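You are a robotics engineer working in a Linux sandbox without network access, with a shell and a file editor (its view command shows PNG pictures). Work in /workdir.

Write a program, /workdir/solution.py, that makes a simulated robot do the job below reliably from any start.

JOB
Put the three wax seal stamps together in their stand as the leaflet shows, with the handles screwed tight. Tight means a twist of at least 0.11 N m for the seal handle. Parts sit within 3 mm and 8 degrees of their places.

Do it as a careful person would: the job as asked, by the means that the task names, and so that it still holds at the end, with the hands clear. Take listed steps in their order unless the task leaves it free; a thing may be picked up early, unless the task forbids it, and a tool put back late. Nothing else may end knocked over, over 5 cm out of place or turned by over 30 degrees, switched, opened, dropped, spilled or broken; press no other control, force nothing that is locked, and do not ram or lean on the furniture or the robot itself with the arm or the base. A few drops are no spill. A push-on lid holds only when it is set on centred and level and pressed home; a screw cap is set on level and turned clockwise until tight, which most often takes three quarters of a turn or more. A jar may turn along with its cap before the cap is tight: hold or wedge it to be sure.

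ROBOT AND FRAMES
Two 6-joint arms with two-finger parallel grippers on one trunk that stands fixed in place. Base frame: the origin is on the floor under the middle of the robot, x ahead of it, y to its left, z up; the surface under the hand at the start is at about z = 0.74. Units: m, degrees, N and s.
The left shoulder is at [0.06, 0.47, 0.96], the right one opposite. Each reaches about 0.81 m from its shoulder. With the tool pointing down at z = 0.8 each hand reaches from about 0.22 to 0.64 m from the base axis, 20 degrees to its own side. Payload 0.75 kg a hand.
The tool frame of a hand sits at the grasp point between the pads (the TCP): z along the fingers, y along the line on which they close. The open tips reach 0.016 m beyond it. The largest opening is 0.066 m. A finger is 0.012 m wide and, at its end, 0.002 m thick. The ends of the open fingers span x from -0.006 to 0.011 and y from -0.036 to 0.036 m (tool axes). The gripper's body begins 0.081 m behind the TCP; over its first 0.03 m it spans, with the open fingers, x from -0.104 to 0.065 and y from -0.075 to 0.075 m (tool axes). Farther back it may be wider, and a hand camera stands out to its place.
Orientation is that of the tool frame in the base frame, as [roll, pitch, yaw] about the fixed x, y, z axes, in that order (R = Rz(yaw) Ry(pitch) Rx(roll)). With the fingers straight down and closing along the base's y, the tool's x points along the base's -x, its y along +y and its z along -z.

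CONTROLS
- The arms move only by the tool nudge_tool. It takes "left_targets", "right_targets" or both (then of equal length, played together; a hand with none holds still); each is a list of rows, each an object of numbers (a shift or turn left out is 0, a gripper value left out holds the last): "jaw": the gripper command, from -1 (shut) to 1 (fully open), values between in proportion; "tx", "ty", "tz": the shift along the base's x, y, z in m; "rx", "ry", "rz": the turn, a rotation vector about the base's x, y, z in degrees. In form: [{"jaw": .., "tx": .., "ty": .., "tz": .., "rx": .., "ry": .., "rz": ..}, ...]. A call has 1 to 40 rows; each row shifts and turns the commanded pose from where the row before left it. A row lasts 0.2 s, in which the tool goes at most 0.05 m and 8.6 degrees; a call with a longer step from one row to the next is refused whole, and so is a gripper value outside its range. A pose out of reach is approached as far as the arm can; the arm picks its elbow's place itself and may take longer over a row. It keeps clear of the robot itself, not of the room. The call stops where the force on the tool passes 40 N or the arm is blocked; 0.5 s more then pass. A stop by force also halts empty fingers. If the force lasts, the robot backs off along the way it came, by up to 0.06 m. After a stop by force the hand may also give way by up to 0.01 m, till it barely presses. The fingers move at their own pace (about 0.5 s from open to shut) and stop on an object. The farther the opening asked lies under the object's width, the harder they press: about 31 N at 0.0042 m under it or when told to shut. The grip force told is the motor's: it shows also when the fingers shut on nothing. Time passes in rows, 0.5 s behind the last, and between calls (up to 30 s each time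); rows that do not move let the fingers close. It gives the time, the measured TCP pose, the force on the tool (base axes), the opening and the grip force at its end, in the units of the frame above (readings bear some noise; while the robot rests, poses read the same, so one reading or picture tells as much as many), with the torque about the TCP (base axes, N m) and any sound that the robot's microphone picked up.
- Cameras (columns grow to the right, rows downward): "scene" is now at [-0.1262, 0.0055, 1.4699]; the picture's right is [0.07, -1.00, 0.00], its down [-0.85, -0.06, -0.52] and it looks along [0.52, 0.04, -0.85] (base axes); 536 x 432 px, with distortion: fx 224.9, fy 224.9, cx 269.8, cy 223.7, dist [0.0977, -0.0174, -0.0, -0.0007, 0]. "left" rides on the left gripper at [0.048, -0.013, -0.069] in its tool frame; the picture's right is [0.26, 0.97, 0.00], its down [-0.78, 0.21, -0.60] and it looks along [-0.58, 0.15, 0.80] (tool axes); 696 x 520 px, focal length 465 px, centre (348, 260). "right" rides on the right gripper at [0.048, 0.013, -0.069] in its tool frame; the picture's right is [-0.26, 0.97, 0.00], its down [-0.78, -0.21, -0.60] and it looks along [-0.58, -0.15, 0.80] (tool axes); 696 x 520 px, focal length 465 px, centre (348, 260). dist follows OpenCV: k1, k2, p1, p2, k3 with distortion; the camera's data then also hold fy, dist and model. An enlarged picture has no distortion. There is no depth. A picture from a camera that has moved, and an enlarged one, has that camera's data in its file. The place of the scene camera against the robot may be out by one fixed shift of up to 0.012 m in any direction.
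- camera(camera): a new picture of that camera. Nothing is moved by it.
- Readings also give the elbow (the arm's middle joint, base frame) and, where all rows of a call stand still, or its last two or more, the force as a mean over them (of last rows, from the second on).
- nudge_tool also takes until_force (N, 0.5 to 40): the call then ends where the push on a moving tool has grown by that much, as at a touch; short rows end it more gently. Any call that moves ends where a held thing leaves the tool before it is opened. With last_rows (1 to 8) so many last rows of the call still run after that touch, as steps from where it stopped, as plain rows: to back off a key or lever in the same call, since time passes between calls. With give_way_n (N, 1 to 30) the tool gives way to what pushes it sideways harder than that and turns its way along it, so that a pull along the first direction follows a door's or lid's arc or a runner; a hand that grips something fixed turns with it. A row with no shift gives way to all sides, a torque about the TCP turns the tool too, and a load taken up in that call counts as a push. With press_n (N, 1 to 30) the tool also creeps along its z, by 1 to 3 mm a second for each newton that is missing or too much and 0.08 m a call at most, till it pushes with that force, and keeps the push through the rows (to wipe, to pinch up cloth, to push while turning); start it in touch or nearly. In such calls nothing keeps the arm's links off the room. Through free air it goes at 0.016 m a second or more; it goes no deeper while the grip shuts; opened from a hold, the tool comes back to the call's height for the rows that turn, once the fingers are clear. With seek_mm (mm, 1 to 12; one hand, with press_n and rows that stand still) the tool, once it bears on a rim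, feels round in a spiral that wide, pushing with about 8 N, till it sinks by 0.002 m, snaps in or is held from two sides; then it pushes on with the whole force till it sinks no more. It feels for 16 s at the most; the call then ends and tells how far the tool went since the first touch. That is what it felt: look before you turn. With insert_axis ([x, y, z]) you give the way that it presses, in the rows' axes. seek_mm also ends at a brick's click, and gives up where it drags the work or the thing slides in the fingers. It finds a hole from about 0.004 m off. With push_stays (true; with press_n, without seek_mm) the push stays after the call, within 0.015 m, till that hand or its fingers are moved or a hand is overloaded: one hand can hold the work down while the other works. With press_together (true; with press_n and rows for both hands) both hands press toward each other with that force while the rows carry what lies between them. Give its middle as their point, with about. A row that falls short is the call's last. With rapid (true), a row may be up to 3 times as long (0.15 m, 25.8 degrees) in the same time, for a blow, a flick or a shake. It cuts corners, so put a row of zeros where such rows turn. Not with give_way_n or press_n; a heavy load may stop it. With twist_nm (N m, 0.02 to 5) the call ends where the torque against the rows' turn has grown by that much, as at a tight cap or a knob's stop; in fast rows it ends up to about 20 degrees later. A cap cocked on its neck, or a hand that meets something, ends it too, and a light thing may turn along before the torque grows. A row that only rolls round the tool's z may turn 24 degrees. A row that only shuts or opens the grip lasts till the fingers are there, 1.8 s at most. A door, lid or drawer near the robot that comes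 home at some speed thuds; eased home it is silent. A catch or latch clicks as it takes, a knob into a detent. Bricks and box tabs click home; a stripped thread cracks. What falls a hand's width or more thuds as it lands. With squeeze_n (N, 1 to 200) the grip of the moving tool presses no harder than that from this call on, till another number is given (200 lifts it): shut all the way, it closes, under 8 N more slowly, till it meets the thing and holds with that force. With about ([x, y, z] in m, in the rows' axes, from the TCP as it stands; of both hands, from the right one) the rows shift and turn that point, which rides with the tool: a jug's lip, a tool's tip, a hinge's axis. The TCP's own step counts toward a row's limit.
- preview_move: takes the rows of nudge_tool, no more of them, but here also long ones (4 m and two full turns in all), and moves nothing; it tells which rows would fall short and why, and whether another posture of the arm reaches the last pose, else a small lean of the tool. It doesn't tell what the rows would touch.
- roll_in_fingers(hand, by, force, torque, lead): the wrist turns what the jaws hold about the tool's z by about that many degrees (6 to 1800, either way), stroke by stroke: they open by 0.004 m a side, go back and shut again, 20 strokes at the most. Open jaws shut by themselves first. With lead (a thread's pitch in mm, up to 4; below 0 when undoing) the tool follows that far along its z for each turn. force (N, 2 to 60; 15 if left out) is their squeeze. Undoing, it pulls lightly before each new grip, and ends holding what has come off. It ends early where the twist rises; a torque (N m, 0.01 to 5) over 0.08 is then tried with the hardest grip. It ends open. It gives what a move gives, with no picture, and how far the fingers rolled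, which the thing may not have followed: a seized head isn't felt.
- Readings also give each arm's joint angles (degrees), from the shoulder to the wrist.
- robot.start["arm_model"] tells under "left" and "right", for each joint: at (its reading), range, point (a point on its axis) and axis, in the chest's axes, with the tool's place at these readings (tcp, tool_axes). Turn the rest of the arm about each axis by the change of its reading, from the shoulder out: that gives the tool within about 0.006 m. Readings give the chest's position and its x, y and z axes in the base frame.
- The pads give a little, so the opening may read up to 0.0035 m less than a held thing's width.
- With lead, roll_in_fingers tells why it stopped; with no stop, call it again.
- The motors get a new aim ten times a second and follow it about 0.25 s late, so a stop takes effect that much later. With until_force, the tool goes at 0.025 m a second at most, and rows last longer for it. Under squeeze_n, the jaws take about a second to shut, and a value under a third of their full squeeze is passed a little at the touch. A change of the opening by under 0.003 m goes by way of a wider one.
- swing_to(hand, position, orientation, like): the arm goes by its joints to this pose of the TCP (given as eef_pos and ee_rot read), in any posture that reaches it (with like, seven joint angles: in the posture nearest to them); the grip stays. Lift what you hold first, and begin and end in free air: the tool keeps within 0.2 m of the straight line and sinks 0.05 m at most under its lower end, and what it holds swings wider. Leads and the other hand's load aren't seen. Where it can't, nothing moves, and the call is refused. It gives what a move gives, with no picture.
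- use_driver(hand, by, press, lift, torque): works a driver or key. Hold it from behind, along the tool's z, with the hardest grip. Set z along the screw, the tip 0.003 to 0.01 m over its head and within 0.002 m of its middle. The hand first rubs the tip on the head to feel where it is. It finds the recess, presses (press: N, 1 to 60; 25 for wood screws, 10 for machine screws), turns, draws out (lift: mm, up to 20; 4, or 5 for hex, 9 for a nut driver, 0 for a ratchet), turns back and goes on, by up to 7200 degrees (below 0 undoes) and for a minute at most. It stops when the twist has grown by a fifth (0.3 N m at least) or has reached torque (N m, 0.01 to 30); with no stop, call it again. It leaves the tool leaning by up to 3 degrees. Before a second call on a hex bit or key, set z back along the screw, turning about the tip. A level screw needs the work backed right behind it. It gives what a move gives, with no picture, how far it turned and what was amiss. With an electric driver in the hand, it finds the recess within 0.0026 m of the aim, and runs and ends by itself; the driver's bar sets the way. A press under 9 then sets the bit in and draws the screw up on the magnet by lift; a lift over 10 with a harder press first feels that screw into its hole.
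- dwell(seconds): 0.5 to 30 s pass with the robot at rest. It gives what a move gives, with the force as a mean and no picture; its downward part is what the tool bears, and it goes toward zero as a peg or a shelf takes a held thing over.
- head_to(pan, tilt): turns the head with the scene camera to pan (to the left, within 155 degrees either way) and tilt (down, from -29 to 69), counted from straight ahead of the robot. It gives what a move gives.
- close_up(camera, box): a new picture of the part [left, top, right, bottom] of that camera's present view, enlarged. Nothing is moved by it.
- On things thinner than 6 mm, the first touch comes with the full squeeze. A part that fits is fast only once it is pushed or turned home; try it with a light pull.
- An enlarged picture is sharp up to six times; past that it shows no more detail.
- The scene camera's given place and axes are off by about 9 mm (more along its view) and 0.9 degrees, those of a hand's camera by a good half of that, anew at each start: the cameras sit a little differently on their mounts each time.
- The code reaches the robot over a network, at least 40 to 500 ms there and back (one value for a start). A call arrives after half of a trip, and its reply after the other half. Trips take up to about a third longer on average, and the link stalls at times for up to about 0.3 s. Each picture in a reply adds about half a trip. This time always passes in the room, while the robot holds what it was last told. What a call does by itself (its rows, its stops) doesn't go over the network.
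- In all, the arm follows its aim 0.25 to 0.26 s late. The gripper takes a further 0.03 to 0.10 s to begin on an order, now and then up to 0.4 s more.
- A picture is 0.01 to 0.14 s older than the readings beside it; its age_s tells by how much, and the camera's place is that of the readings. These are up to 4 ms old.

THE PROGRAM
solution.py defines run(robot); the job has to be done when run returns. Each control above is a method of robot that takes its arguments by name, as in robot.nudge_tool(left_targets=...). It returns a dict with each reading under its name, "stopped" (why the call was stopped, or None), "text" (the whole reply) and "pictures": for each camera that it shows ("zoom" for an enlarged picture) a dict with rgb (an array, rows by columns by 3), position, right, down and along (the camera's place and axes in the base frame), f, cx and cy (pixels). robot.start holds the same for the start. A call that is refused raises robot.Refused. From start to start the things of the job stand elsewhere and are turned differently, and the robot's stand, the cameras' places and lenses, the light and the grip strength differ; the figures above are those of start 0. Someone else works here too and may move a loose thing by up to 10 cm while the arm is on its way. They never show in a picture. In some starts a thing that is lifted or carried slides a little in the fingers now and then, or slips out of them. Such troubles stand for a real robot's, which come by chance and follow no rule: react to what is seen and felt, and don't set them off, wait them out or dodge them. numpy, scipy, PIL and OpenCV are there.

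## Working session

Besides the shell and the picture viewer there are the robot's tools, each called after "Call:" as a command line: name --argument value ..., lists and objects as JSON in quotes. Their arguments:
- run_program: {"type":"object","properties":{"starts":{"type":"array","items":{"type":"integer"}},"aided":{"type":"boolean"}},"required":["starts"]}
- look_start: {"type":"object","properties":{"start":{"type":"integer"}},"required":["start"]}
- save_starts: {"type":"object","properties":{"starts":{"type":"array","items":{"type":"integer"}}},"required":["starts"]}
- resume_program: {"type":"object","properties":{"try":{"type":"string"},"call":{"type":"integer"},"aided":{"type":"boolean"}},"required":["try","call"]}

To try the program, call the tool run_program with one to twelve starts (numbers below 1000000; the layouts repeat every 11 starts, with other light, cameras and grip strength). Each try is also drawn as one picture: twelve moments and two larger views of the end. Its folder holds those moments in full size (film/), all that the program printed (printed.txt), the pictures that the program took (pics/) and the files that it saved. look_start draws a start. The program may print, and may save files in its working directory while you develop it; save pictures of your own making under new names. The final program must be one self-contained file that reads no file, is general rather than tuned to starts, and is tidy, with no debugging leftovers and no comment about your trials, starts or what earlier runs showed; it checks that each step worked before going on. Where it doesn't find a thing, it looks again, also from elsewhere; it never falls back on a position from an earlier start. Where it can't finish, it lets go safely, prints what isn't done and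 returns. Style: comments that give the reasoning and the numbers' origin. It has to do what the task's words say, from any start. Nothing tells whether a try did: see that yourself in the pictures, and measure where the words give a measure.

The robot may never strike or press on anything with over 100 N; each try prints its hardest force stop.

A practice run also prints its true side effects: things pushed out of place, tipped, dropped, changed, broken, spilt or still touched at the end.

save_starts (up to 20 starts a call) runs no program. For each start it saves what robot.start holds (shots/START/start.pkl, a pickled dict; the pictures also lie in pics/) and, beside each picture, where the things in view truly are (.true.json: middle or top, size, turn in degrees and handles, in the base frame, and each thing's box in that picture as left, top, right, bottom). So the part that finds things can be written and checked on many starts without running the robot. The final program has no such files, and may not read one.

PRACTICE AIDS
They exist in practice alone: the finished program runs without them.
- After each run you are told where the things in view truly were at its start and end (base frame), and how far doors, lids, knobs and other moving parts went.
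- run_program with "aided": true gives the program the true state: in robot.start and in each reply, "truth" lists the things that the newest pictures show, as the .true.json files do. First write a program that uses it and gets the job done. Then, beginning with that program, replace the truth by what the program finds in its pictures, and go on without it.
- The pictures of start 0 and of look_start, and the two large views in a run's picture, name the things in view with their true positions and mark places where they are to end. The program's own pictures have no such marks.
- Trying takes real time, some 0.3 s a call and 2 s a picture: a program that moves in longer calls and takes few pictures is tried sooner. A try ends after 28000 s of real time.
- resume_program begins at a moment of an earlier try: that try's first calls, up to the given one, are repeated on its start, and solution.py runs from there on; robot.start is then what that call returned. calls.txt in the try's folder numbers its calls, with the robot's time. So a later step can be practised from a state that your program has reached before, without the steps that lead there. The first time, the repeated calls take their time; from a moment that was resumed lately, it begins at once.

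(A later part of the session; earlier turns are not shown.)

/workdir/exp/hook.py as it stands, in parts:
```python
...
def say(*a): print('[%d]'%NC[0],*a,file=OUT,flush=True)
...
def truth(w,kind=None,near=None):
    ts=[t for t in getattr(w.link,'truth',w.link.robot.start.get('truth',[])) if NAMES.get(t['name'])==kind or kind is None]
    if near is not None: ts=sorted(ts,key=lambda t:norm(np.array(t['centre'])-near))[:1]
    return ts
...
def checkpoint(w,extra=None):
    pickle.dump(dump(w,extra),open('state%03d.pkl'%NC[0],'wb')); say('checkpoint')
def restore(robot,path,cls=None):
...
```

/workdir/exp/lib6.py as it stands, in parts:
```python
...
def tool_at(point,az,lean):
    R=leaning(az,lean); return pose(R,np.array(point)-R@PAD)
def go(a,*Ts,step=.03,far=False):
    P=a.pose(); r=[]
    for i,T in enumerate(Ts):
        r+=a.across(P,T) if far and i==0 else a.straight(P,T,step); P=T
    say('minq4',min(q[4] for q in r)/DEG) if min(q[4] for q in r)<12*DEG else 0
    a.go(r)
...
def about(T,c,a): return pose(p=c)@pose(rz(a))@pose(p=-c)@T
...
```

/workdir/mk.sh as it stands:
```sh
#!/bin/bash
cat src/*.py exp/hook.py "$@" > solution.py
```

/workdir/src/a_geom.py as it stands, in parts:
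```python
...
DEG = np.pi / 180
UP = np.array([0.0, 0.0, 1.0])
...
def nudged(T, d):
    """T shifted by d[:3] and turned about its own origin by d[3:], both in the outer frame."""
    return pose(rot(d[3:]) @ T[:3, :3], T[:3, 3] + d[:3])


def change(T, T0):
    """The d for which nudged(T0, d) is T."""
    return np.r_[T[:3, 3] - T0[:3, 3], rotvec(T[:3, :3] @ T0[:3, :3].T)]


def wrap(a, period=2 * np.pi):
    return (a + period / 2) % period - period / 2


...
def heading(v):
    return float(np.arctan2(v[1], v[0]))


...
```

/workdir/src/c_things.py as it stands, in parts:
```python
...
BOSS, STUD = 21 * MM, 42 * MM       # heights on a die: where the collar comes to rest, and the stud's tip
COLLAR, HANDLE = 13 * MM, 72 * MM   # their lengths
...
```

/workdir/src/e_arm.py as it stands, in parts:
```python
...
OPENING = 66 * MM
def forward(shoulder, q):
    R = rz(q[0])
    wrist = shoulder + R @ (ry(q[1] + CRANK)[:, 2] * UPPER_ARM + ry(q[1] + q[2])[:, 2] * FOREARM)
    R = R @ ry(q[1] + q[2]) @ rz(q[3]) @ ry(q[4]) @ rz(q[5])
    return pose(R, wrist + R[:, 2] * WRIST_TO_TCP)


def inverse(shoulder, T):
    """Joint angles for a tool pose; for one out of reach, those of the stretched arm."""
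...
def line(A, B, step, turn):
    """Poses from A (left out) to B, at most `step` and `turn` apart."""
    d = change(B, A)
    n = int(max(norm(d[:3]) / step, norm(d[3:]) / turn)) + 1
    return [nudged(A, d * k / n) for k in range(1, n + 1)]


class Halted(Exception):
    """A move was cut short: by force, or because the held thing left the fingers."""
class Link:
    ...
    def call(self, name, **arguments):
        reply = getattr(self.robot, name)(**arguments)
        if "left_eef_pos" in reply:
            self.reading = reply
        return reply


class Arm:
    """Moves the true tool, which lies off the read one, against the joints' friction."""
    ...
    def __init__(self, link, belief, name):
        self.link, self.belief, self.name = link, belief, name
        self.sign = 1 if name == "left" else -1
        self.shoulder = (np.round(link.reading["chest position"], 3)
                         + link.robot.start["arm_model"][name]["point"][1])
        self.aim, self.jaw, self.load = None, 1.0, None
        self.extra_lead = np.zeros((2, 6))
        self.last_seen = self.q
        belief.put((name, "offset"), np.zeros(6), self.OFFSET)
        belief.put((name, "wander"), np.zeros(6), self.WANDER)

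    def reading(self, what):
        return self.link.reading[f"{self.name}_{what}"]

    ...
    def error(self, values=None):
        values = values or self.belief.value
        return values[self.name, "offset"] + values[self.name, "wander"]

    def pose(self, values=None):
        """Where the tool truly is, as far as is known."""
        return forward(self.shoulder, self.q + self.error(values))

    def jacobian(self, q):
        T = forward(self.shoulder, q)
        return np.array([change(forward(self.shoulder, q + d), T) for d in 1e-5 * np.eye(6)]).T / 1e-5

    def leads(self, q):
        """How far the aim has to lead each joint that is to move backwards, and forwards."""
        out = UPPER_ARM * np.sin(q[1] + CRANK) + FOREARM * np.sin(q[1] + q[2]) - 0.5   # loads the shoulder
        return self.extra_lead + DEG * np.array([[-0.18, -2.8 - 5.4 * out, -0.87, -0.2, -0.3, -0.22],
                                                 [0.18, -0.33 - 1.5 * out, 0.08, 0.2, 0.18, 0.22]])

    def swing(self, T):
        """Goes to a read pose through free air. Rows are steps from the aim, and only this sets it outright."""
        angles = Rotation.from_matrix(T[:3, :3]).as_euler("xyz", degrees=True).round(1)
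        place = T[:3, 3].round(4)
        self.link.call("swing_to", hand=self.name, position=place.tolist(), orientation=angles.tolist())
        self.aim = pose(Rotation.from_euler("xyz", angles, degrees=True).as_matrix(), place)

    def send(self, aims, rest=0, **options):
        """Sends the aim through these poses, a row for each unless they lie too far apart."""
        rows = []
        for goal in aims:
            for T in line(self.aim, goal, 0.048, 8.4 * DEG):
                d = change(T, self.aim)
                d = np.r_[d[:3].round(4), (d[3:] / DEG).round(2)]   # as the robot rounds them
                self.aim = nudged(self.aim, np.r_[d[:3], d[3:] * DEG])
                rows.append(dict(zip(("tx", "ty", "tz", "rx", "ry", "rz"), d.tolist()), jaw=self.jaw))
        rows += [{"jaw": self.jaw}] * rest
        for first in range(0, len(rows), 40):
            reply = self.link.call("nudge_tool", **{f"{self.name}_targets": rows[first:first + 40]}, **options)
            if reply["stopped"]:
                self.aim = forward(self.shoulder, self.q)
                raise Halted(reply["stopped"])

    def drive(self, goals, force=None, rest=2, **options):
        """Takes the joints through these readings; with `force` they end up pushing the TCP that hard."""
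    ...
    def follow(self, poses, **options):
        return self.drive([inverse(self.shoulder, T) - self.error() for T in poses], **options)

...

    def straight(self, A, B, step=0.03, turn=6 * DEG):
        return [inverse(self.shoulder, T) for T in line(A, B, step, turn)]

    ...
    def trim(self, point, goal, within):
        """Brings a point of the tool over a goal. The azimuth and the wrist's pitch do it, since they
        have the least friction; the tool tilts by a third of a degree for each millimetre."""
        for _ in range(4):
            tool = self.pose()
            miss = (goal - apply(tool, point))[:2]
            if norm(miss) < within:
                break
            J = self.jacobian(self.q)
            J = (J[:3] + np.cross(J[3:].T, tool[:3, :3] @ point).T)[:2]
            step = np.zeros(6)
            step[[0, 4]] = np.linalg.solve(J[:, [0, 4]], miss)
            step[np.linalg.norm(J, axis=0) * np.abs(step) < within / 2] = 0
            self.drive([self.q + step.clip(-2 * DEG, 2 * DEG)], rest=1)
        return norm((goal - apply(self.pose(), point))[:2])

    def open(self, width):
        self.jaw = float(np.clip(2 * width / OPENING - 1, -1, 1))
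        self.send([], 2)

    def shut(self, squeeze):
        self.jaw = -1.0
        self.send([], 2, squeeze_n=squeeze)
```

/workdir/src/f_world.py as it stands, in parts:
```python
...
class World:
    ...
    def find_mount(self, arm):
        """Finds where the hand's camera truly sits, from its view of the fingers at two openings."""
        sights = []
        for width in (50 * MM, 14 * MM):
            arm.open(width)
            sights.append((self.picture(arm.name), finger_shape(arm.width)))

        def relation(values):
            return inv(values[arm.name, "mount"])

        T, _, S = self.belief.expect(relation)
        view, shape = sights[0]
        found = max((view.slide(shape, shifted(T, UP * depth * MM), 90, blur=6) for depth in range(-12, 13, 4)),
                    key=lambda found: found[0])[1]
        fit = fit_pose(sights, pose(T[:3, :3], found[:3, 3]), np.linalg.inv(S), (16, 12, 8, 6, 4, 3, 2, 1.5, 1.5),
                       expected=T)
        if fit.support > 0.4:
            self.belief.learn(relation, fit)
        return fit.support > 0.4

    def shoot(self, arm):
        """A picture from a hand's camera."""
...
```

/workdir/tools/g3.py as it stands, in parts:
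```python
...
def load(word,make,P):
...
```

```bash
cd /workdir; sed -n '/checkpoint/,$p' runs/014_start1/dbg.txt | cut -c1-200 | grep -v "fit.*stand"
```

```text
[36] checkpoint
[39] fit#13 collar sup 0.50 n 141 surprise 7.0 d [-2.7  5.9 -0.8  0.   0.2  0.3] 0.2s
[39]   truth [('collar', [0.667, 0.317, 0.746], -123.0, 0)]
[40] at grasp miss [-1.6 -0.2 -1.4 -0.   0.   0.3]
[41] fit#14 collar sup 0.67 n 194 surprise 2.6 d [-1.1  0.6 -0.9  0.   0.1 -0.1] 0.2s
[42] width 0.016 19.9
[43] width 0.016 20.2
[44] fit#15 collar sup 0.63 n 160 surprise 0.9 d [ 1.3 -0.5  0.4 -0.4 -0.6 -0.1] 0.2s
[44]   truth [('collar', [0.668, 0.318, 0.787], -126.0, 0)]
[44] believed [666.2 323.  779.7] tilt 0.44604667081141713
[47] fit#16 collar sup 0.64 n 159 surprise 0.0 d [-0.  -0.  -0.   0.   0.1 -0.1] 0.0s
[47] fit#18 square die sup 0.49 n 96 surprise 0.1 d [-0.  -0.1 -0.  -0.   0.   0. ] 0.0s
[47] believed [536.9  81.3 817.3] seat [537.5  81.9 785.2]
[47]   truth [('square', [0.539, 0.081, 0.786], -90.0, 0), ('collar', [0.539, 0.079, 0.824], -150.0, 0)]
[48] before trim [  0.2   0.8 -25.8   0.    0.2   0. ]
[51] trim 0.3759263235973253 [  0.4  -0.1 -23.2   0.1   0.1  -0.4]
[52] fit#19 collar sup 0.64 n 160 surprise 0.0 d [-0.  -0.  -0.  -0.   0.  -0.1] 0.0s
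[54] trim 0.2502960832431904 [  0.3  -0.  -22.9   0.2   0.   -0.2]
[54]   truth [('square', [0.539, 0.081, 0.786], -90.0, 0), ('collar', [0.539, 0.08, 0.815], -150.0, 1)]
[55] down: part-seat [-0.4  0.3 -0.3] [-7.0, 4.6, 6.7]
[56]   truth [('square', [0.539, 0.081, 0.786], -90.0, 0), ('collar', [0.539, 0.08, 0.792], -150.0, 0)]
[60] fit#22 collar sup 0.66 n 111 surprise 1.1 d [-0.2 -0.3  0.6  0.  -0.1  0.1] 0.1s
[60]   truth [('square', [0.539, 0.081, 0.786], -90.0, 0), ('collar', [0.539, 0.08, 0.792], -150.0, 0)]
[60] rel [ -0.1  -0.3   0.4   0.   -0.1 -58.1]
[61] checkpoint
[64] fit#23 x handle sup 0.61 n 120 surprise 0.5 d [-1.3 -0.   0.4  0.   0.   0.1] 0.2s
[64]   truth [('handle', [0.373, 0.188, 0.776], -17.0, 0)]
[65] at grasp miss [-2.4  0.1 -0.9 -0.   0.5  0.1]
[66] fit#24 x handle sup 0.54 n 195 surprise 2.2 d [-0.5  0.9  0.1  0.1 -0.1 -0. ] 0.2s
[67] width 0.0266 19.6
[68] width 0.0266 20.1
[69] fit#25 x handle sup 0.60 n 183 surprise 4.5 d [-1.9  0.5  0.2 -0.1  2.1 -0.1] 0.2s
[69]   truth [('handle', [0.377, 0.188, 0.816], -16.0, 2)]
[69] believed [376.2 189.6 781.5] tilt 1.0242426888709302
[72] fit#26 x handle sup 0.52 n 182 surprise 0.2 d [-0.   0.   0.   0.  -0.   0.2] 0.0s
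[72] fit#28 square die sup 0.00 n 0 surprise 0.0 d [0. 0. 0. 0. 0. 0.] 0.0s
[72] believed [536.2  81.2 818.8] seat [537.6  81.9 799.5]
[72]   truth [('square', [0.539, 0.081, 0.786], -90.0, 0), ('handle', [0.538, 0.079, 0.853], 76.0, 0)]
[73] before trim [  0.9   1.1 -12.5   0.1  -0.3   0.2]
[77] trim 1.025398050748119 [ 0.4  0.3 -9.5  0.2 -0.4 -0. ]
[78] fit#29 x handle sup 0.51 n 182 surprise 0.1 d [-0.   0.   0.   0.  -0.   0.1] 0.0s
[82] trim 0.904960132657339 [ 0.2 -0.5 -6.2  0.5 -0.7 -0.1]
[82]   truth [('square', [0.539, 0.081, 0.786], -90.0, 0), ('handle', [0.539, 0.081, 0.84], 76.0, 0)]
[83] down: part-seat [ 2.2 -2.1  5.3] [1.7, -3.8, 12.0]
[84]   truth [('square', [0.54, 0.08, 0.786], -89.0, 1), ('handle', [0.541, 0.08, 0.84], 77.0, 1)]
[84] checkpoint
[85] stroke 0 tq [0.19, 0.15, -0.08] F [-1.0, 1.3, 5.6] miss [-1.1 -0.9 -0.2 -0.1  0.2 -0.1]
[85]   truth [('square', [0.54, 0.08, 0.786], -93.0, 1), ('handle', [0.54, 0.079, 0.84], -3.0, 1)]
[89]   truth [('square', [0.539, 0.08, 0.786], -93.0, 0), ('handle', [0.539, 0.08, 0.84], -3.0, 0)]
[90] width 0.0266 7.5
[90] checkpoint
[91] stroke 1 tq [-0.05, -0.25, 0.1] F [-13.2, 7.7, 3.0] miss [-0.4 -0.8  0.8 -0.  -0.1 -0.1]
[91]   truth [('square', [0.539, 0.08, 0.786], -93.0, 1), ('handle', [0.539, 0.08, 0.839], -82.0, 1)]
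[94]   truth [('square', [0.54, 0.08, 0.786], -92.0, 0), ('handle', [0.54, 0.08, 0.839], -81.0, 0)]
[95] width 0.0269 7.4
[95] checkpoint
[96] stroke 2 tq [0.05, -0.21, 0.09] F [-7.8, 5.2, 3.4] miss [-1.3 -1.   0.8  0.   0.1 -0.2]
[96]   truth [('square', [0.539, 0.08, 0.786], -93.0, 0), ('handle', [0.539, 0.08, 0.839], -160.0, 0)]
[100]   truth [('square', [0.54, 0.08, 0.786], -93.0, 0), ('handle', [0.54, 0.08, 0.839], -160.0, 0)]
[101] width 0.0269 7.5
[101] checkpoint
[102] stroke 3 tq [0.08, -0.13, 0.03] F [-11.9, 7.3, 3.0] miss [-1.  -0.9  0.7 -0.1  0.1 -0.1]
[102]   truth [('square', [0.539, 0.08, 0.786], -93.0, 1), ('handle', [0.538, 0.08, 0.839], 122.0, 1)]
[105]   truth [('square', [0.539, 0.08, 0.786], -93.0, 0), ('handle', [0.539, 0.08, 0.839], 122.0, 0)]
[106] width 0.0269 7.5
[106] checkpoint
[107] stroke 4 tq [0.12, -0.08, 0.02] F [-11.8, 8.1, 4.4] miss [-1.1 -1.3  0.7 -0.1  0.   0. ]
[107]   truth [('square', [0.539, 0.08, 0.786], -93.0, 0), ('handle', [0.539, 0.08, 0.839], 42.0, 1)]
[111]   truth [('square', [0.539, 0.08, 0.786], -93.0, 0), ('handle', [0.539, 0.08, 0.839], 42.0, 0)]
[112] width 0.0269 8.0
[112] checkpoint
[113] stroke 5 tq [0.03, -0.29, 0.02] F [-14.2, 10.2, 3.9] miss [-1.2 -1.2  0.8 -0.1  0.1  0.1]
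[113]   truth [('square', [0.539, 0.08, 0.786], -93.0, 1), ('handle', [0.538, 0.08, 0.838], -35.0, 1)]
[116]   truth [('square', [0.539, 0.08, 0.786], -93.0, 0), ('handle', [0.539, 0.08, 0.838], -35.0, 0)]
[117] width 0.0269 6.5
[117] checkpoint
```

```bash
cd /workdir
cat > exp/e7.py <<'E'
def main(robot):
    w,(die,handle)=restore(robot,'014_start1/state117.pkl'); a=w.arms[0]
    c=die.pose()[:3,3]; sweep=100*DEG
    a.open(.036)
    T=tool_at(c+UP*(BOSS+COLLAR+.003+.05),11*DEG,27*DEG); go(a,T,step=.005)
    def yaw():
        t=truth(w,'handle',c)[0]; return t['yaw'],t['centre'],t['tilt'],truth(w,'square')[0]['yaw']
    last=yaw()[0]; tight=0
    for i in range(16):
        a.shut((8,8,5,12,20)[tight]); t0=w.link.reading['time']
        sub=4 if i>=8 else 1; line_=[]
        for j in range(sub):
            m=int(sweep/sub/(8.3*DEG))+1
            a.follow([about(T,c,-sweep*(j+k/m)/sub) for k in range(1,m+1)],force=-UP*1,rest=0)
            y=yaw(); line_.append((int(wrap(last-y[0],360)),a.reading('torque')[2],a.reading('wrist_force'))); turned=wrap(last-y[0],360); last=y[0]
        say(i,a.reading('grip_force'),y,line_)
        if turned<10: tight+=1
        a.drive([a.q],rest=0); a.open(.036)
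        a.follow([about(T,c,-sweep*k/13) for k in range(12,-1,-1)],rest=0); last=yaw()[0]
        checkpoint(w,[die,handle])
        if tight>=5: break
    s=w.shoot(a)
E
./mk.sh exp/lib6.py exp/e7.py; python3 -c "import solution"
```

```text
(no output)
```

Call:
resume_program --try "014_start1" --call 117 --aided true

```text
start 1: the program ran to its end; ended at 435 s after 91 calls; force stops 0; side effects: none; picture: runs/015_start1/film.png
truly, at the start (base frame, m): square seal die middle [0.374, -0.067, 0.761], turned -110.0 degrees; seal collar middle [0.667, 0.317, 0.746], turned -123.0 degrees; hexagonal seal die middle [0.602, 0.198, 0.77], turned 109.0 degrees; seal collar middle [0.478, 0.22, 0.755], turned 77.0 degrees; oblong seal die middle [0.365, 0.316, 0.761], turned 23.0 degrees; seal collar middle [0.622, -0.273, 0.746], turned 40.0 degrees; seal handle middle [0.598, -0.212, 0.785], turned -34.0 degrees; seal handle middle [0.373, 0.188, 0.776], turned -17.0 degrees; seal handle middle [0.52, -0.136, 0.785], turned 78.0 degrees; seal stand middle [0.54, 0.02, 0.76], turned -90.0 degrees; seal project board middle [0.515, 0.02, 0.748], turned -90.0 degrees
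truly, at the end (base frame, m): square seal die middle [0.54, 0.08, 0.786], turned -93.0 degrees; hexagonal seal die middle [0.602, 0.198, 0.77], turned 109.0 degrees; oblong seal die middle [0.365, 0.316, 0.761], turned 23.0 degrees; seal collar middle [0.622, -0.273, 0.746], turned 40.0 degrees; seal handle middle [0.598, -0.212, 0.785], turned -34.0 degrees; seal handle middle [0.54, 0.08, 0.835], turned 49.0 degrees; seal handle middle [0.52, -0.136, 0.785], turned 78.0 degrees; seal stand middle [0.54, 0.02, 0.76], turned -90.0 degrees; seal project board middle [0.515, 0.02, 0.748], turned -90.0 degrees; wax seal leaflet middle [0.786, 0.017, 0.873], turned -80.0 degrees
```

```bash
cd /workdir; grep -v checkpoint $(ls -d runs/015*)/dbg.txt | cut -c1-260
```

```text
[121] 0 7.6 (-134.0, [0.54, 0.08, 0.838], 1, -93.0) [(99, 0.12, [-8.5, 5.9, 1.6])]
[126] 1 7.4 (126.0, [0.539, 0.08, 0.838], 0, -93.0) [(100, 0.08, [-16.6, 10.4, 0.9])]
[131] 2 8.3 (26.0, [0.541, 0.08, 0.837], 1, -93.0) [(100, -0.11, [-2.3, 1.4, 3.8])]
[136] 3 7.5 (-72.0, [0.54, 0.08, 0.837], 1, -93.0) [(99, -0.07, [-4.8, 2.5, 4.6])]
[141] 4 7.7 (-170.0, [0.54, 0.08, 0.837], 1, -93.0) [(98, -0.15, [3.3, -1.4, 5.0])]
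[146] 5 7.6 (90.0, [0.54, 0.079, 0.836], 1, -93.0) [(100, -0.07, [1.2, -0.5, 5.2])]
[151] 6 8.1 (-10.0, [0.54, 0.08, 0.836], 0, -93.0) [(100, 0.0, [-9.3, 6.5, 3.9])]
[156] 7 7.6 (-110.0, [0.54, 0.08, 0.836], 0, -93.0) [(100, -0.16, [-4.4, 3.0, 4.0])]
[164] 8 7.2 (150.0, [0.54, 0.08, 0.835], 0, -93.0) [(26, -0.03, [2.0, -2.5, -3.8]), (25, 0.02, [8.3, -6.4, -2.8]), (25, 0.1, [-15.1, 10.1, 2.7]), (25, 0.09, [-15.7, 8.3, 3.1])]
[172] 9 6.7 (70.0, [0.54, 0.08, 0.835], 0, -93.0) [(25, -0.03, [9.0, -8.8, -2.5]), (25, 0.09, [14.7, -12.1, -0.7]), (24, 0.12, [-15.1, 10.4, 2.6]), (6, -0.03, [-5.2, 2.4, 4.3])]
[180] 10 7.1 (64.0, [0.54, 0.079, 0.835], 0, -93.0) [(3, 0.14, [14.5, -13.4, -0.6]), (2, 0.03, [9.7, -8.0, -2.8]), (1, 0.07, [-10.9, 7.4, 1.5]), (0, 0.1, [-14.5, 7.1, 1.8])]
[188] 11 4.3 (64.0, [0.54, 0.08, 0.835], 0, -93.0) [(0, -0.04, [-1.3, 0.8, -3.4]), (0, -0.01, [14.3, -12.1, -1.3]), (0, 0.05, [-15.9, 8.3, 3.0]), (0, -0.08, [-3.0, 1.3, 3.4])]
[196] 12 11.4 (57.0, [0.54, 0.079, 0.835], 0, -93.0) [(6, 0.13, [14.6, -13.8, -0.3]), (0, 0.01, [14.5, -11.3, -0.2]), (0, 0.11, [-14.6, 8.7, 2.0]), (1, 0.09, [-10.4, 6.3, 2.7])]
[204] 13 20.3 (49.0, [0.54, 0.08, 0.835], 0, -94.0) [(8, 0.22, [14.7, -14.4, -0.5]), (1, 0.13, [14.7, -12.6, -0.6]), (0, 0.19, [-8.2, 4.3, 4.0]), (0, 0.11, [-8.5, 5.0, 3.0])]
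```

```bash
cd /workdir
python3 - <<'E'
s=open('/workdir/src/e_arm.py').read()
a=s.index('    def send(self'); b=s.index('    def straight(')
s=s[:a]+'''    def go(self, route, rest=2):
        """Follows true joint angles through free air, and learns from how far the joints fell short."""
        move = Move(self).through(route)
        move.wait(rest).run()
        short = move.q - self.q
        for joint in np.flatnonzero((np.abs(move.last_run) > 1 * DEG) & (np.abs(short) < 0.8 * DEG)):
            self.extra_lead[int(move.last_run[joint] > 0), joint] += 0.15 * short[joint]

'''+s[b:]
s=s.replace("self.drive([self.q + step.clip(-2 * DEG, 2 * DEG)], rest=1)","Move(self).through([self.q + self.error() + step.clip(-2 * DEG, 2 * DEG)]).wait(1).run()")
a=s.index('    def open(self')
s=s[:a]+'''
class Move:
    """Collects one arm's rows, with the aim leading each joint by what its friction takes."""

    def __init__(self, arm):
        self.arm, self.rows = arm, []
        self.q, self.push, self.last_run = arm.q, np.zeros(6), np.zeros(6)
        back, ahead = arm.leads(self.q)
        # 0 where the joint is about to move backwards, 1 where forwards.
        self.taut = np.clip((inverse(arm.shoulder, arm.aim) - self.q - back) / (ahead - back), 0, 1)

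    def _aim(self, taut):
        arm = self.arm
        back, ahead = arm.leads(self.q)
        goal = forward(arm.shoulder, self.q + back + taut * (ahead - back) + self.push)
        for T in line(arm.aim, goal, 0.049, 8.55 * DEG):
            d = change(T, arm.aim)
            d = np.r_[d[:3].round(4), (d[3:] / DEG).round(2)]   # as the robot rounds them
            arm.aim = nudged(arm.aim, np.r_[d[:3], d[3:] * DEG])
            self.rows.append(dict(zip(("tx", "ty", "tz", "rx", "ry", "rz"), d.tolist())))

    def _push(self, down):
        return -down * self.arm.jacobian(self.q)[2] / Arm.STIFFNESS if down else np.zeros(6)

    def through(self, route, down=0.0):
        """Goes through true joint angles, a row for each, pressing down with `down` newtons meanwhile."""
        for k, goal in enumerate(route):
            step = goal - self.arm.error() - self.q
            self.last_run = np.where(step * self.last_run < 0, step, self.last_run + step)
            taut = np.clip(self.taut + step / (0.1 * DEG), 0, 1)
            if k == 0 and abs(taut - self.taut)[1:3].max() > 0.3:
                # Shoulder and elbow first take up their slack, or the other joints would run ahead.
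                self._aim(0.15 * self.taut + 0.85 * taut)
            self.q, self.taut = self.q + step, taut
            self.push = self._push(down)
            self._aim(taut)
        return self

    def press(self, down, rows=1):
        """Changes the downward push where the tool stands."""
        first, last = self.push, self._push(down)
        for k in range(1, rows + 1):
            self.push = first + (last - first) * k / rows
            self._aim(self.taut)
        return self

    def open(self, width):
        self.rows.append({"jaw": round(float(np.clip(2 * width / OPENING - 1, -1, 1)), 3)})
        return self

    def shut(self):
        return self.open(0)

    def wait(self, rows):
        self.rows += [{}] * rows
        return self

    def run(self, **options):
        arm = self.arm
        for first in range(0, len(self.rows), 40):
            reply = arm.link.call("nudge_tool", **{f"{arm.name}_targets": self.rows[first:first + 40]}, **options)
            if reply["stopped"]:
                arm.aim, arm.synced = forward(arm.shoulder, arm.q), False
                raise Halted(reply["stopped"])
'''
s=s.replace("self.aim, self.jaw, self.load = None, 1.0, None","self.aim, self.synced, self.load = None, False, None")
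s=s.replace("as_matrix(), place)\n","as_matrix(), place)\n        self.synced = True\n")
open('/workdir/src/e_arm.py','w').write(s)
s=open('/workdir/src/f_world.py').read()
s=s.replace("arm.open(width)","Move(arm).open(width).run()")
open('/workdir/src/f_world.py','w').write(s)
E
cat > exp/e8.py <<'E'
def main(robot):
    w,(die,handle)=restore(robot,'014_start1/state117.pkl'); a=w.arms[0]
    c=die.pose()[:3,3]; sweep=100*DEG
    Move(a).open(.035).run()
    T=tool_at(c+UP*(BOSS+COLLAR+.003+.05),11*DEG,27*DEG); go(a,T,step=.005)
    arc=lambda a0,a1,n:[inverse(a.shoulder,about(T,c,-(a0+(a1-a0)*k/n))) for k in range(1,n+1)]
    def yaw():
        t=truth(w,'handle',c)[0]; return t['yaw'],t['centre'],t['tilt'],truth(w,'square')[0]['yaw'],w.link.reading['time']
    for i in range(7):
        m=Move(a).shut().through(arc(0,sweep,13),1).press(0).open(.035).through(arc(sweep,0,13)).wait(1)
        m.run(squeeze_n=10); say(i,len(m.rows),yaw(),(change(T,a.pose())*U).round(1))
    checkpoint(w,[die,handle])
    for sq,tw in ((20,.08),(20,.12),(20,.12),(20,.12),(20,.12),(20,.16),(20,.2),(200,.2),(200,.25),(200,.3),(200,.4),(200,.6)):
        Move(a).shut().run(squeeze_n=sq); y0=yaw()[0]; g=a.reading('grip_force')
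        n=13 if tw<.13 else 8
        try: Move(a).through(arc(0,sweep if tw<.13 else 40*DEG,n),1).run(twist_nm=tw)
        except Halted as e: pass
        gone=-wrap(heading(-a.pose()[:3,0])-heading(-T[:3,0]))
        say(sq,g,tw,'gone %.1f'%(gone/DEG),y0,yaw(),a.reading('torque'),(change(about(T,c,-gone),a.pose())*U).round(1))
        Move(a).press(0).open(.035).through(arc(gone,0,int(abs(gone)/(8*DEG))+1)).wait(1).run()
        say('   back',yaw(),(change(T,a.pose())*U).round(1))
    s=w.shoot(a)
E
./mk.sh exp/lib6.py exp/e8.py; python3 -c "import solution"; (sleep 45; top -bn1 | head -14 > /tmp/top.txt) > /dev/null 2>&1 &
```

```text
(no output)
```

Call:
resume_program --try "014_start1" --call 117 --aided true

```text
start 1: the program ran to its end; ended at 386 s after 46 calls; force stops 0; side effects: none; picture: runs/016_start1/film.png
truly, at the start (base frame, m): square seal die middle [0.374, -0.067, 0.761], turned -110.0 degrees; seal collar middle [0.667, 0.317, 0.746], turned -123.0 degrees; hexagonal seal die middle [0.602, 0.198, 0.77], turned 109.0 degrees; seal collar middle [0.478, 0.22, 0.755], turned 77.0 degrees; oblong seal die middle [0.365, 0.316, 0.761], turned 23.0 degrees; seal collar middle [0.622, -0.273, 0.746], turned 40.0 degrees; seal handle middle [0.598, -0.212, 0.785], turned -34.0 degrees; seal handle middle [0.373, 0.188, 0.776], turned -17.0 degrees; seal handle middle [0.52, -0.136, 0.785], turned 78.0 degrees; seal stand middle [0.54, 0.02, 0.76], turned -90.0 degrees; seal project board middle [0.515, 0.02, 0.748], turned -90.0 degrees
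truly, at the end (base frame, m): square seal die middle [0.54, 0.08, 0.786], turned -93.0 degrees; hexagonal seal die middle [0.602, 0.198, 0.77], turned 109.0 degrees; oblong seal die middle [0.365, 0.316, 0.761], turned 23.0 degrees; seal collar middle [0.622, -0.273, 0.746], turned 40.0 degrees; seal handle middle [0.598, -0.212, 0.785], turned -34.0 degrees; seal handle middle [0.54, 0.08, 0.835], turned 46.0 degrees; seal handle middle [0.52, -0.136, 0.785], turned 78.0 degrees; seal stand middle [0.54, 0.02, 0.76], turned -90.0 degrees; seal project board middle [0.515, 0.02, 0.748], turned -90.0 degrees; wax seal leaflet middle [0.786, 0.017, 0.873], turned -80.0 degrees
```

```bash
cd /workdir; cat /tmp/top.txt | cut -c1-100 | tail -9; grep -v checkpoint $(ls -d runs/016*)/dbg.txt | cut -c1-230
```

```text
  PID USER      PR  NI    VIRT    RES    SHR S  %CPU  %MEM     TIME+ COMMAND
    1 root      10 -10   66092  13492  10048 S   0.0   0.3   0:27.10 process_a+
    2 root      20   0       0      0      0 S   0.0   0.0   0:00.00 kthreadd
    3 root      20   0       0      0      0 S   0.0   0.0   0:00.00 pool_work+
    4 root       0 -20       0      0      0 I   0.0   0.0   0:00.00 kworker/R+
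    5 root       0 -20       0      0      0 I   0.0   0.0   0:00.00 kworker/R+
    6 root       0 -20       0      0      0 I   0.0   0.0   0:00.00 kworker/R+
    7 root       0 -20       0      0      0 I   0.0   0.0   0:00.00 kworker/R+
[120] 0 32 (-133.0, [0.539, 0.08, 0.838], 0, -93.0, 234.8) [-0.1  0.  -0.8  0.4  0.1 -0.1]
[121] 1 32 (128.0, [0.539, 0.08, 0.838], 0, -93.0, 242.4) [ 0.   0.3 -0.3  0.5  0.  -0.2]
[122] 2 32 (29.0, [0.539, 0.08, 0.837], 0, -93.0, 250.0) [-0.1 -0.1 -0.8  0.2 -0.1  0.1]
[123] 3 32 (-69.0, [0.539, 0.08, 0.837], 0, -93.0, 257.8) [-0.3  0.3 -0.4  0.4 -0.1 -0. ]
[124] 4 32 (-166.0, [0.539, 0.08, 0.837], 0, -93.0, 265.6) [-0.2 -0.5 -0.6  0.3  0.1 -0. ]
[125] 5 32 (94.0, [0.539, 0.08, 0.836], 0, -93.0, 273.4) [ 0.4 -0.2 -0.8  0.5  0.1  0.1]
[126] 6 32 (-6.0, [0.539, 0.08, 0.836], 0, -93.0, 281.2) [ 0.2  0.1 -0.5  0.4 -0.   0. ]
[128] 20 19.9 0.08 gone 99.5 -5.0 (-105.0, [0.539, 0.08, 0.836], 0, -93.0, 287.6) [0.05, -0.06, 0.1] [ 1.  -0.1  0.1  0.  -0.1  0. ]
[129]    back (-105.0, [0.539, 0.08, 0.836], 0, -93.0, 292.0) [-0.2 -0.1 -0.7  0.4  0.2  0.1]
[131] 20 20.4 0.12 gone 99.8 -105.0 (156.0, [0.54, 0.08, 0.835], 0, -93.0, 298.4) [0.03, -0.32, 0.08] [-0.2 -0.8 -0.1  0.1  0.3 -0.1]
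[132]    back (156.0, [0.539, 0.08, 0.835], 0, -93.0, 302.8) [ 0.5 -0.2 -0.7  0.2 -0.  -0.2]
[134] 20 19.9 0.12 gone 99.2 156.0 (59.0, [0.54, 0.08, 0.835], 0, -93.0, 308.0) [0.04, -0.14, 0.25] [ 0.1 -0.1 -0.2  0.  -0.1  0.1]
[135]    back (59.0, [0.54, 0.08, 0.835], 0, -93.0, 312.8) [-0.4 -0.1 -0.9  0.4  0.2  0.1]
[137] 20 20.1 0.12 gone 98.9 59.0 (50.0, [0.54, 0.08, 0.835], 0, -93.0, 319.1) [0.01, -0.17, 0.27] [-0.  -0.9  1.5 -0.1 -0.2  0.1]
[138]    back (50.0, [0.54, 0.08, 0.835], 0, -93.0, 323.5) [-0.1 -0.3 -0.7  0.2 -0.   0. ]
[140] 20 20.2 0.12 gone 99.0 50.0 (49.0, [0.54, 0.08, 0.835], 0, -94.0, 330.1) [0.01, -0.19, 0.26] [-0.2 -1.   1.3  0.1 -0.4  0.2]
[141]    back (49.0, [0.54, 0.08, 0.835], 0, -93.0, 334.5) [ 0.3 -0.2 -0.5  0.3  0.1  0.1]
[143] 20 20.1 0.16 gone 39.1 49.0 (48.0, [0.54, 0.08, 0.835], 0, -93.0, 339.9) [0.32, 0.13, 0.2] [-0.2 -0.8 -0.2  0.4 -0.3  0.3]
[144]    back (48.0, [0.54, 0.08, 0.835], 0, -93.0, 342.7) [ 0.1 -0.1 -0.3  0.4  0.  -0.3]
[146] 20 20.5 0.2 gone 39.3 48.0 (48.0, [0.54, 0.08, 0.835], 0, -93.0, 346.5) [0.27, 0.13, 0.18] [-0.3 -0.6 -0.4  0.3 -0.1  0.1]
[147]    back (48.0, [0.54, 0.08, 0.835], 0, -93.0, 349.3) [-0.3  0.1 -0.6  0.1  0.   0.2]
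[149] 200 20.2 0.2 gone 39.3 48.0 (47.0, [0.54, 0.08, 0.835], 0, -93.0, 353.9) [0.31, 0.16, 0.18] [-0.3 -0.6 -0.3  0.4 -0.   0.2]
[150]    back (48.0, [0.54, 0.08, 0.835], 0, -93.0, 356.6) [-0.5  0.2 -0.4  0.3 -0.  -0.2]
[152] 200 20.0 0.25 gone 39.3 48.0 (47.0, [0.54, 0.08, 0.835], 0, -93.0, 361.2) [0.29, 0.13, 0.15] [ 0.1 -0.8 -0.2  0.  -0.3  0.1]
[153]    back (47.0, [0.54, 0.08, 0.835], 0, -93.0, 364.0) [ 0.1  0.3 -0.8  0.5 -0.   0.1]
[155] 200 19.7 0.3 gone 39.4 47.0 (46.0, [0.54, 0.08, 0.835], 0, -93.0, 369.4) [0.33, 0.12, 0.19] [-0.2 -0.7 -0.7  0.1 -0.1  0.1]
[156]    back (47.0, [0.54, 0.08, 0.835], 0, -93.0, 372.0) [ 0.4  0.1 -0.7  0.4 -0.1  0.1]
[158] 200 20.3 0.4 gone 39.5 47.0 (46.0, [0.54, 0.08, 0.835], 0, -93.0, 376.4) [0.3, 0.13, 0.15] [-0.1 -0.3 -0.6 -0.  -0.  -0. ]
[159]    back (46.0, [0.54, 0.08, 0.835], 0, -93.0, 379.0) [ 0.2  0.3 -0.3  0.3  0.2  0.1]
[161] 200 19.7 0.6 gone 39.2 46.0 (46.0, [0.54, 0.08, 0.835], 0, -93.0, 383.1) [0.23, 0.14, 0.15] [-0.2 -0.5 -0.2  0.3 -0.1  0.2]
[162]    back (46.0, [0.54, 0.08, 0.835], 0, -93.0, 385.9) [ 0.   0.3 -0.5  0.5  0.1  0.2]
```

```bash
cd /workdir; python3 -c "
import pickle
L=pickle.load(open('runs/016_start1/log.pkl','rb'))
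for i in (20,31,32):
    n,k,r,t=L[i]; print(i,n,{a:b for a,b in k.items() if 'targ' not in a},len(k['left_targets']),k['left_targets'][0]); print('\n'.join(l for l in r['text'].split('\n') if not l.startswith(('right','chest','head','left_joint a','left_elbow'))))
import numpy as np
print(np.diff([x[3] for x in L])[2:14].round(1), np.diff([x[2]['time'] for x in L if 'time' in x[2]])[2:14].round(1))
"
```

```text
20 nudge_tool {'twist_nm': 0.12} 14 {'tx': 0.0018, 'ty': 0.0006, 'tz': 0.019, 'rx': -1.71, 'ry': -1.18, 'rz': -0.03}
time: 319.1
left_eef_pos: [0.5402, 0.0803, 0.8672]
left_ee_rot: [178.4, 29.4, 90.5]
left_wrist_force: [-17.2, 9.1, 1.3]
left_torque: [0.01, -0.17, 0.27]
left_gripper_width: 0.0263
left_grip_force: 19.7
left joints allow a turn about the tool's z of: [100.0, -240.0]
31 nudge_tool {'squeeze_n': 200} 1 {'jaw': -1.0}
time: 350.4
left_eef_pos: [0.5333, 0.0747, 0.8638]
left_ee_rot: [-178.2, 26.0, -171.1]
left_wrist_force: [-13.8, 15.6, -0.2]
left_mean force: [-14.04, 15.4, -0.06]
left_torque: [-0.16, -0.24, -0.09]
left_gripper_width: 0.0263
left_grip_force: 20.2
left joints allow a turn about the tool's z of: [230.0, -110.0]
32 nudge_tool {'twist_nm': 0.2} 9 {'tx': 0.0017, 'ty': 0.0002, 'tz': 0.0189, 'rx': -1.39, 'ry': -1.02, 'rz': -0.22}
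time: 353.9
left_eef_pos: [0.5348, 0.0791, 0.8671]
left_ee_rot: [-178.2, 28.6, 150.6]
left_wrist_force: [13.5, -12.8, -0.5]
left_torque: [0.31, 0.16, 0.18]
left_gripper_width: 0.0263
left_grip_force: 20.1
left joints allow a turn about the tool's z of: [190.0, -160.0]
[12.7 10.9 11.1 12.6 12.  12.3 12.8  2.9 12.8  5.7  2.4 12.4] [7.8 7.6 7.6 7.8 7.8 7.8 7.8 1.2 5.2 4.4 1.2 5.2]
```

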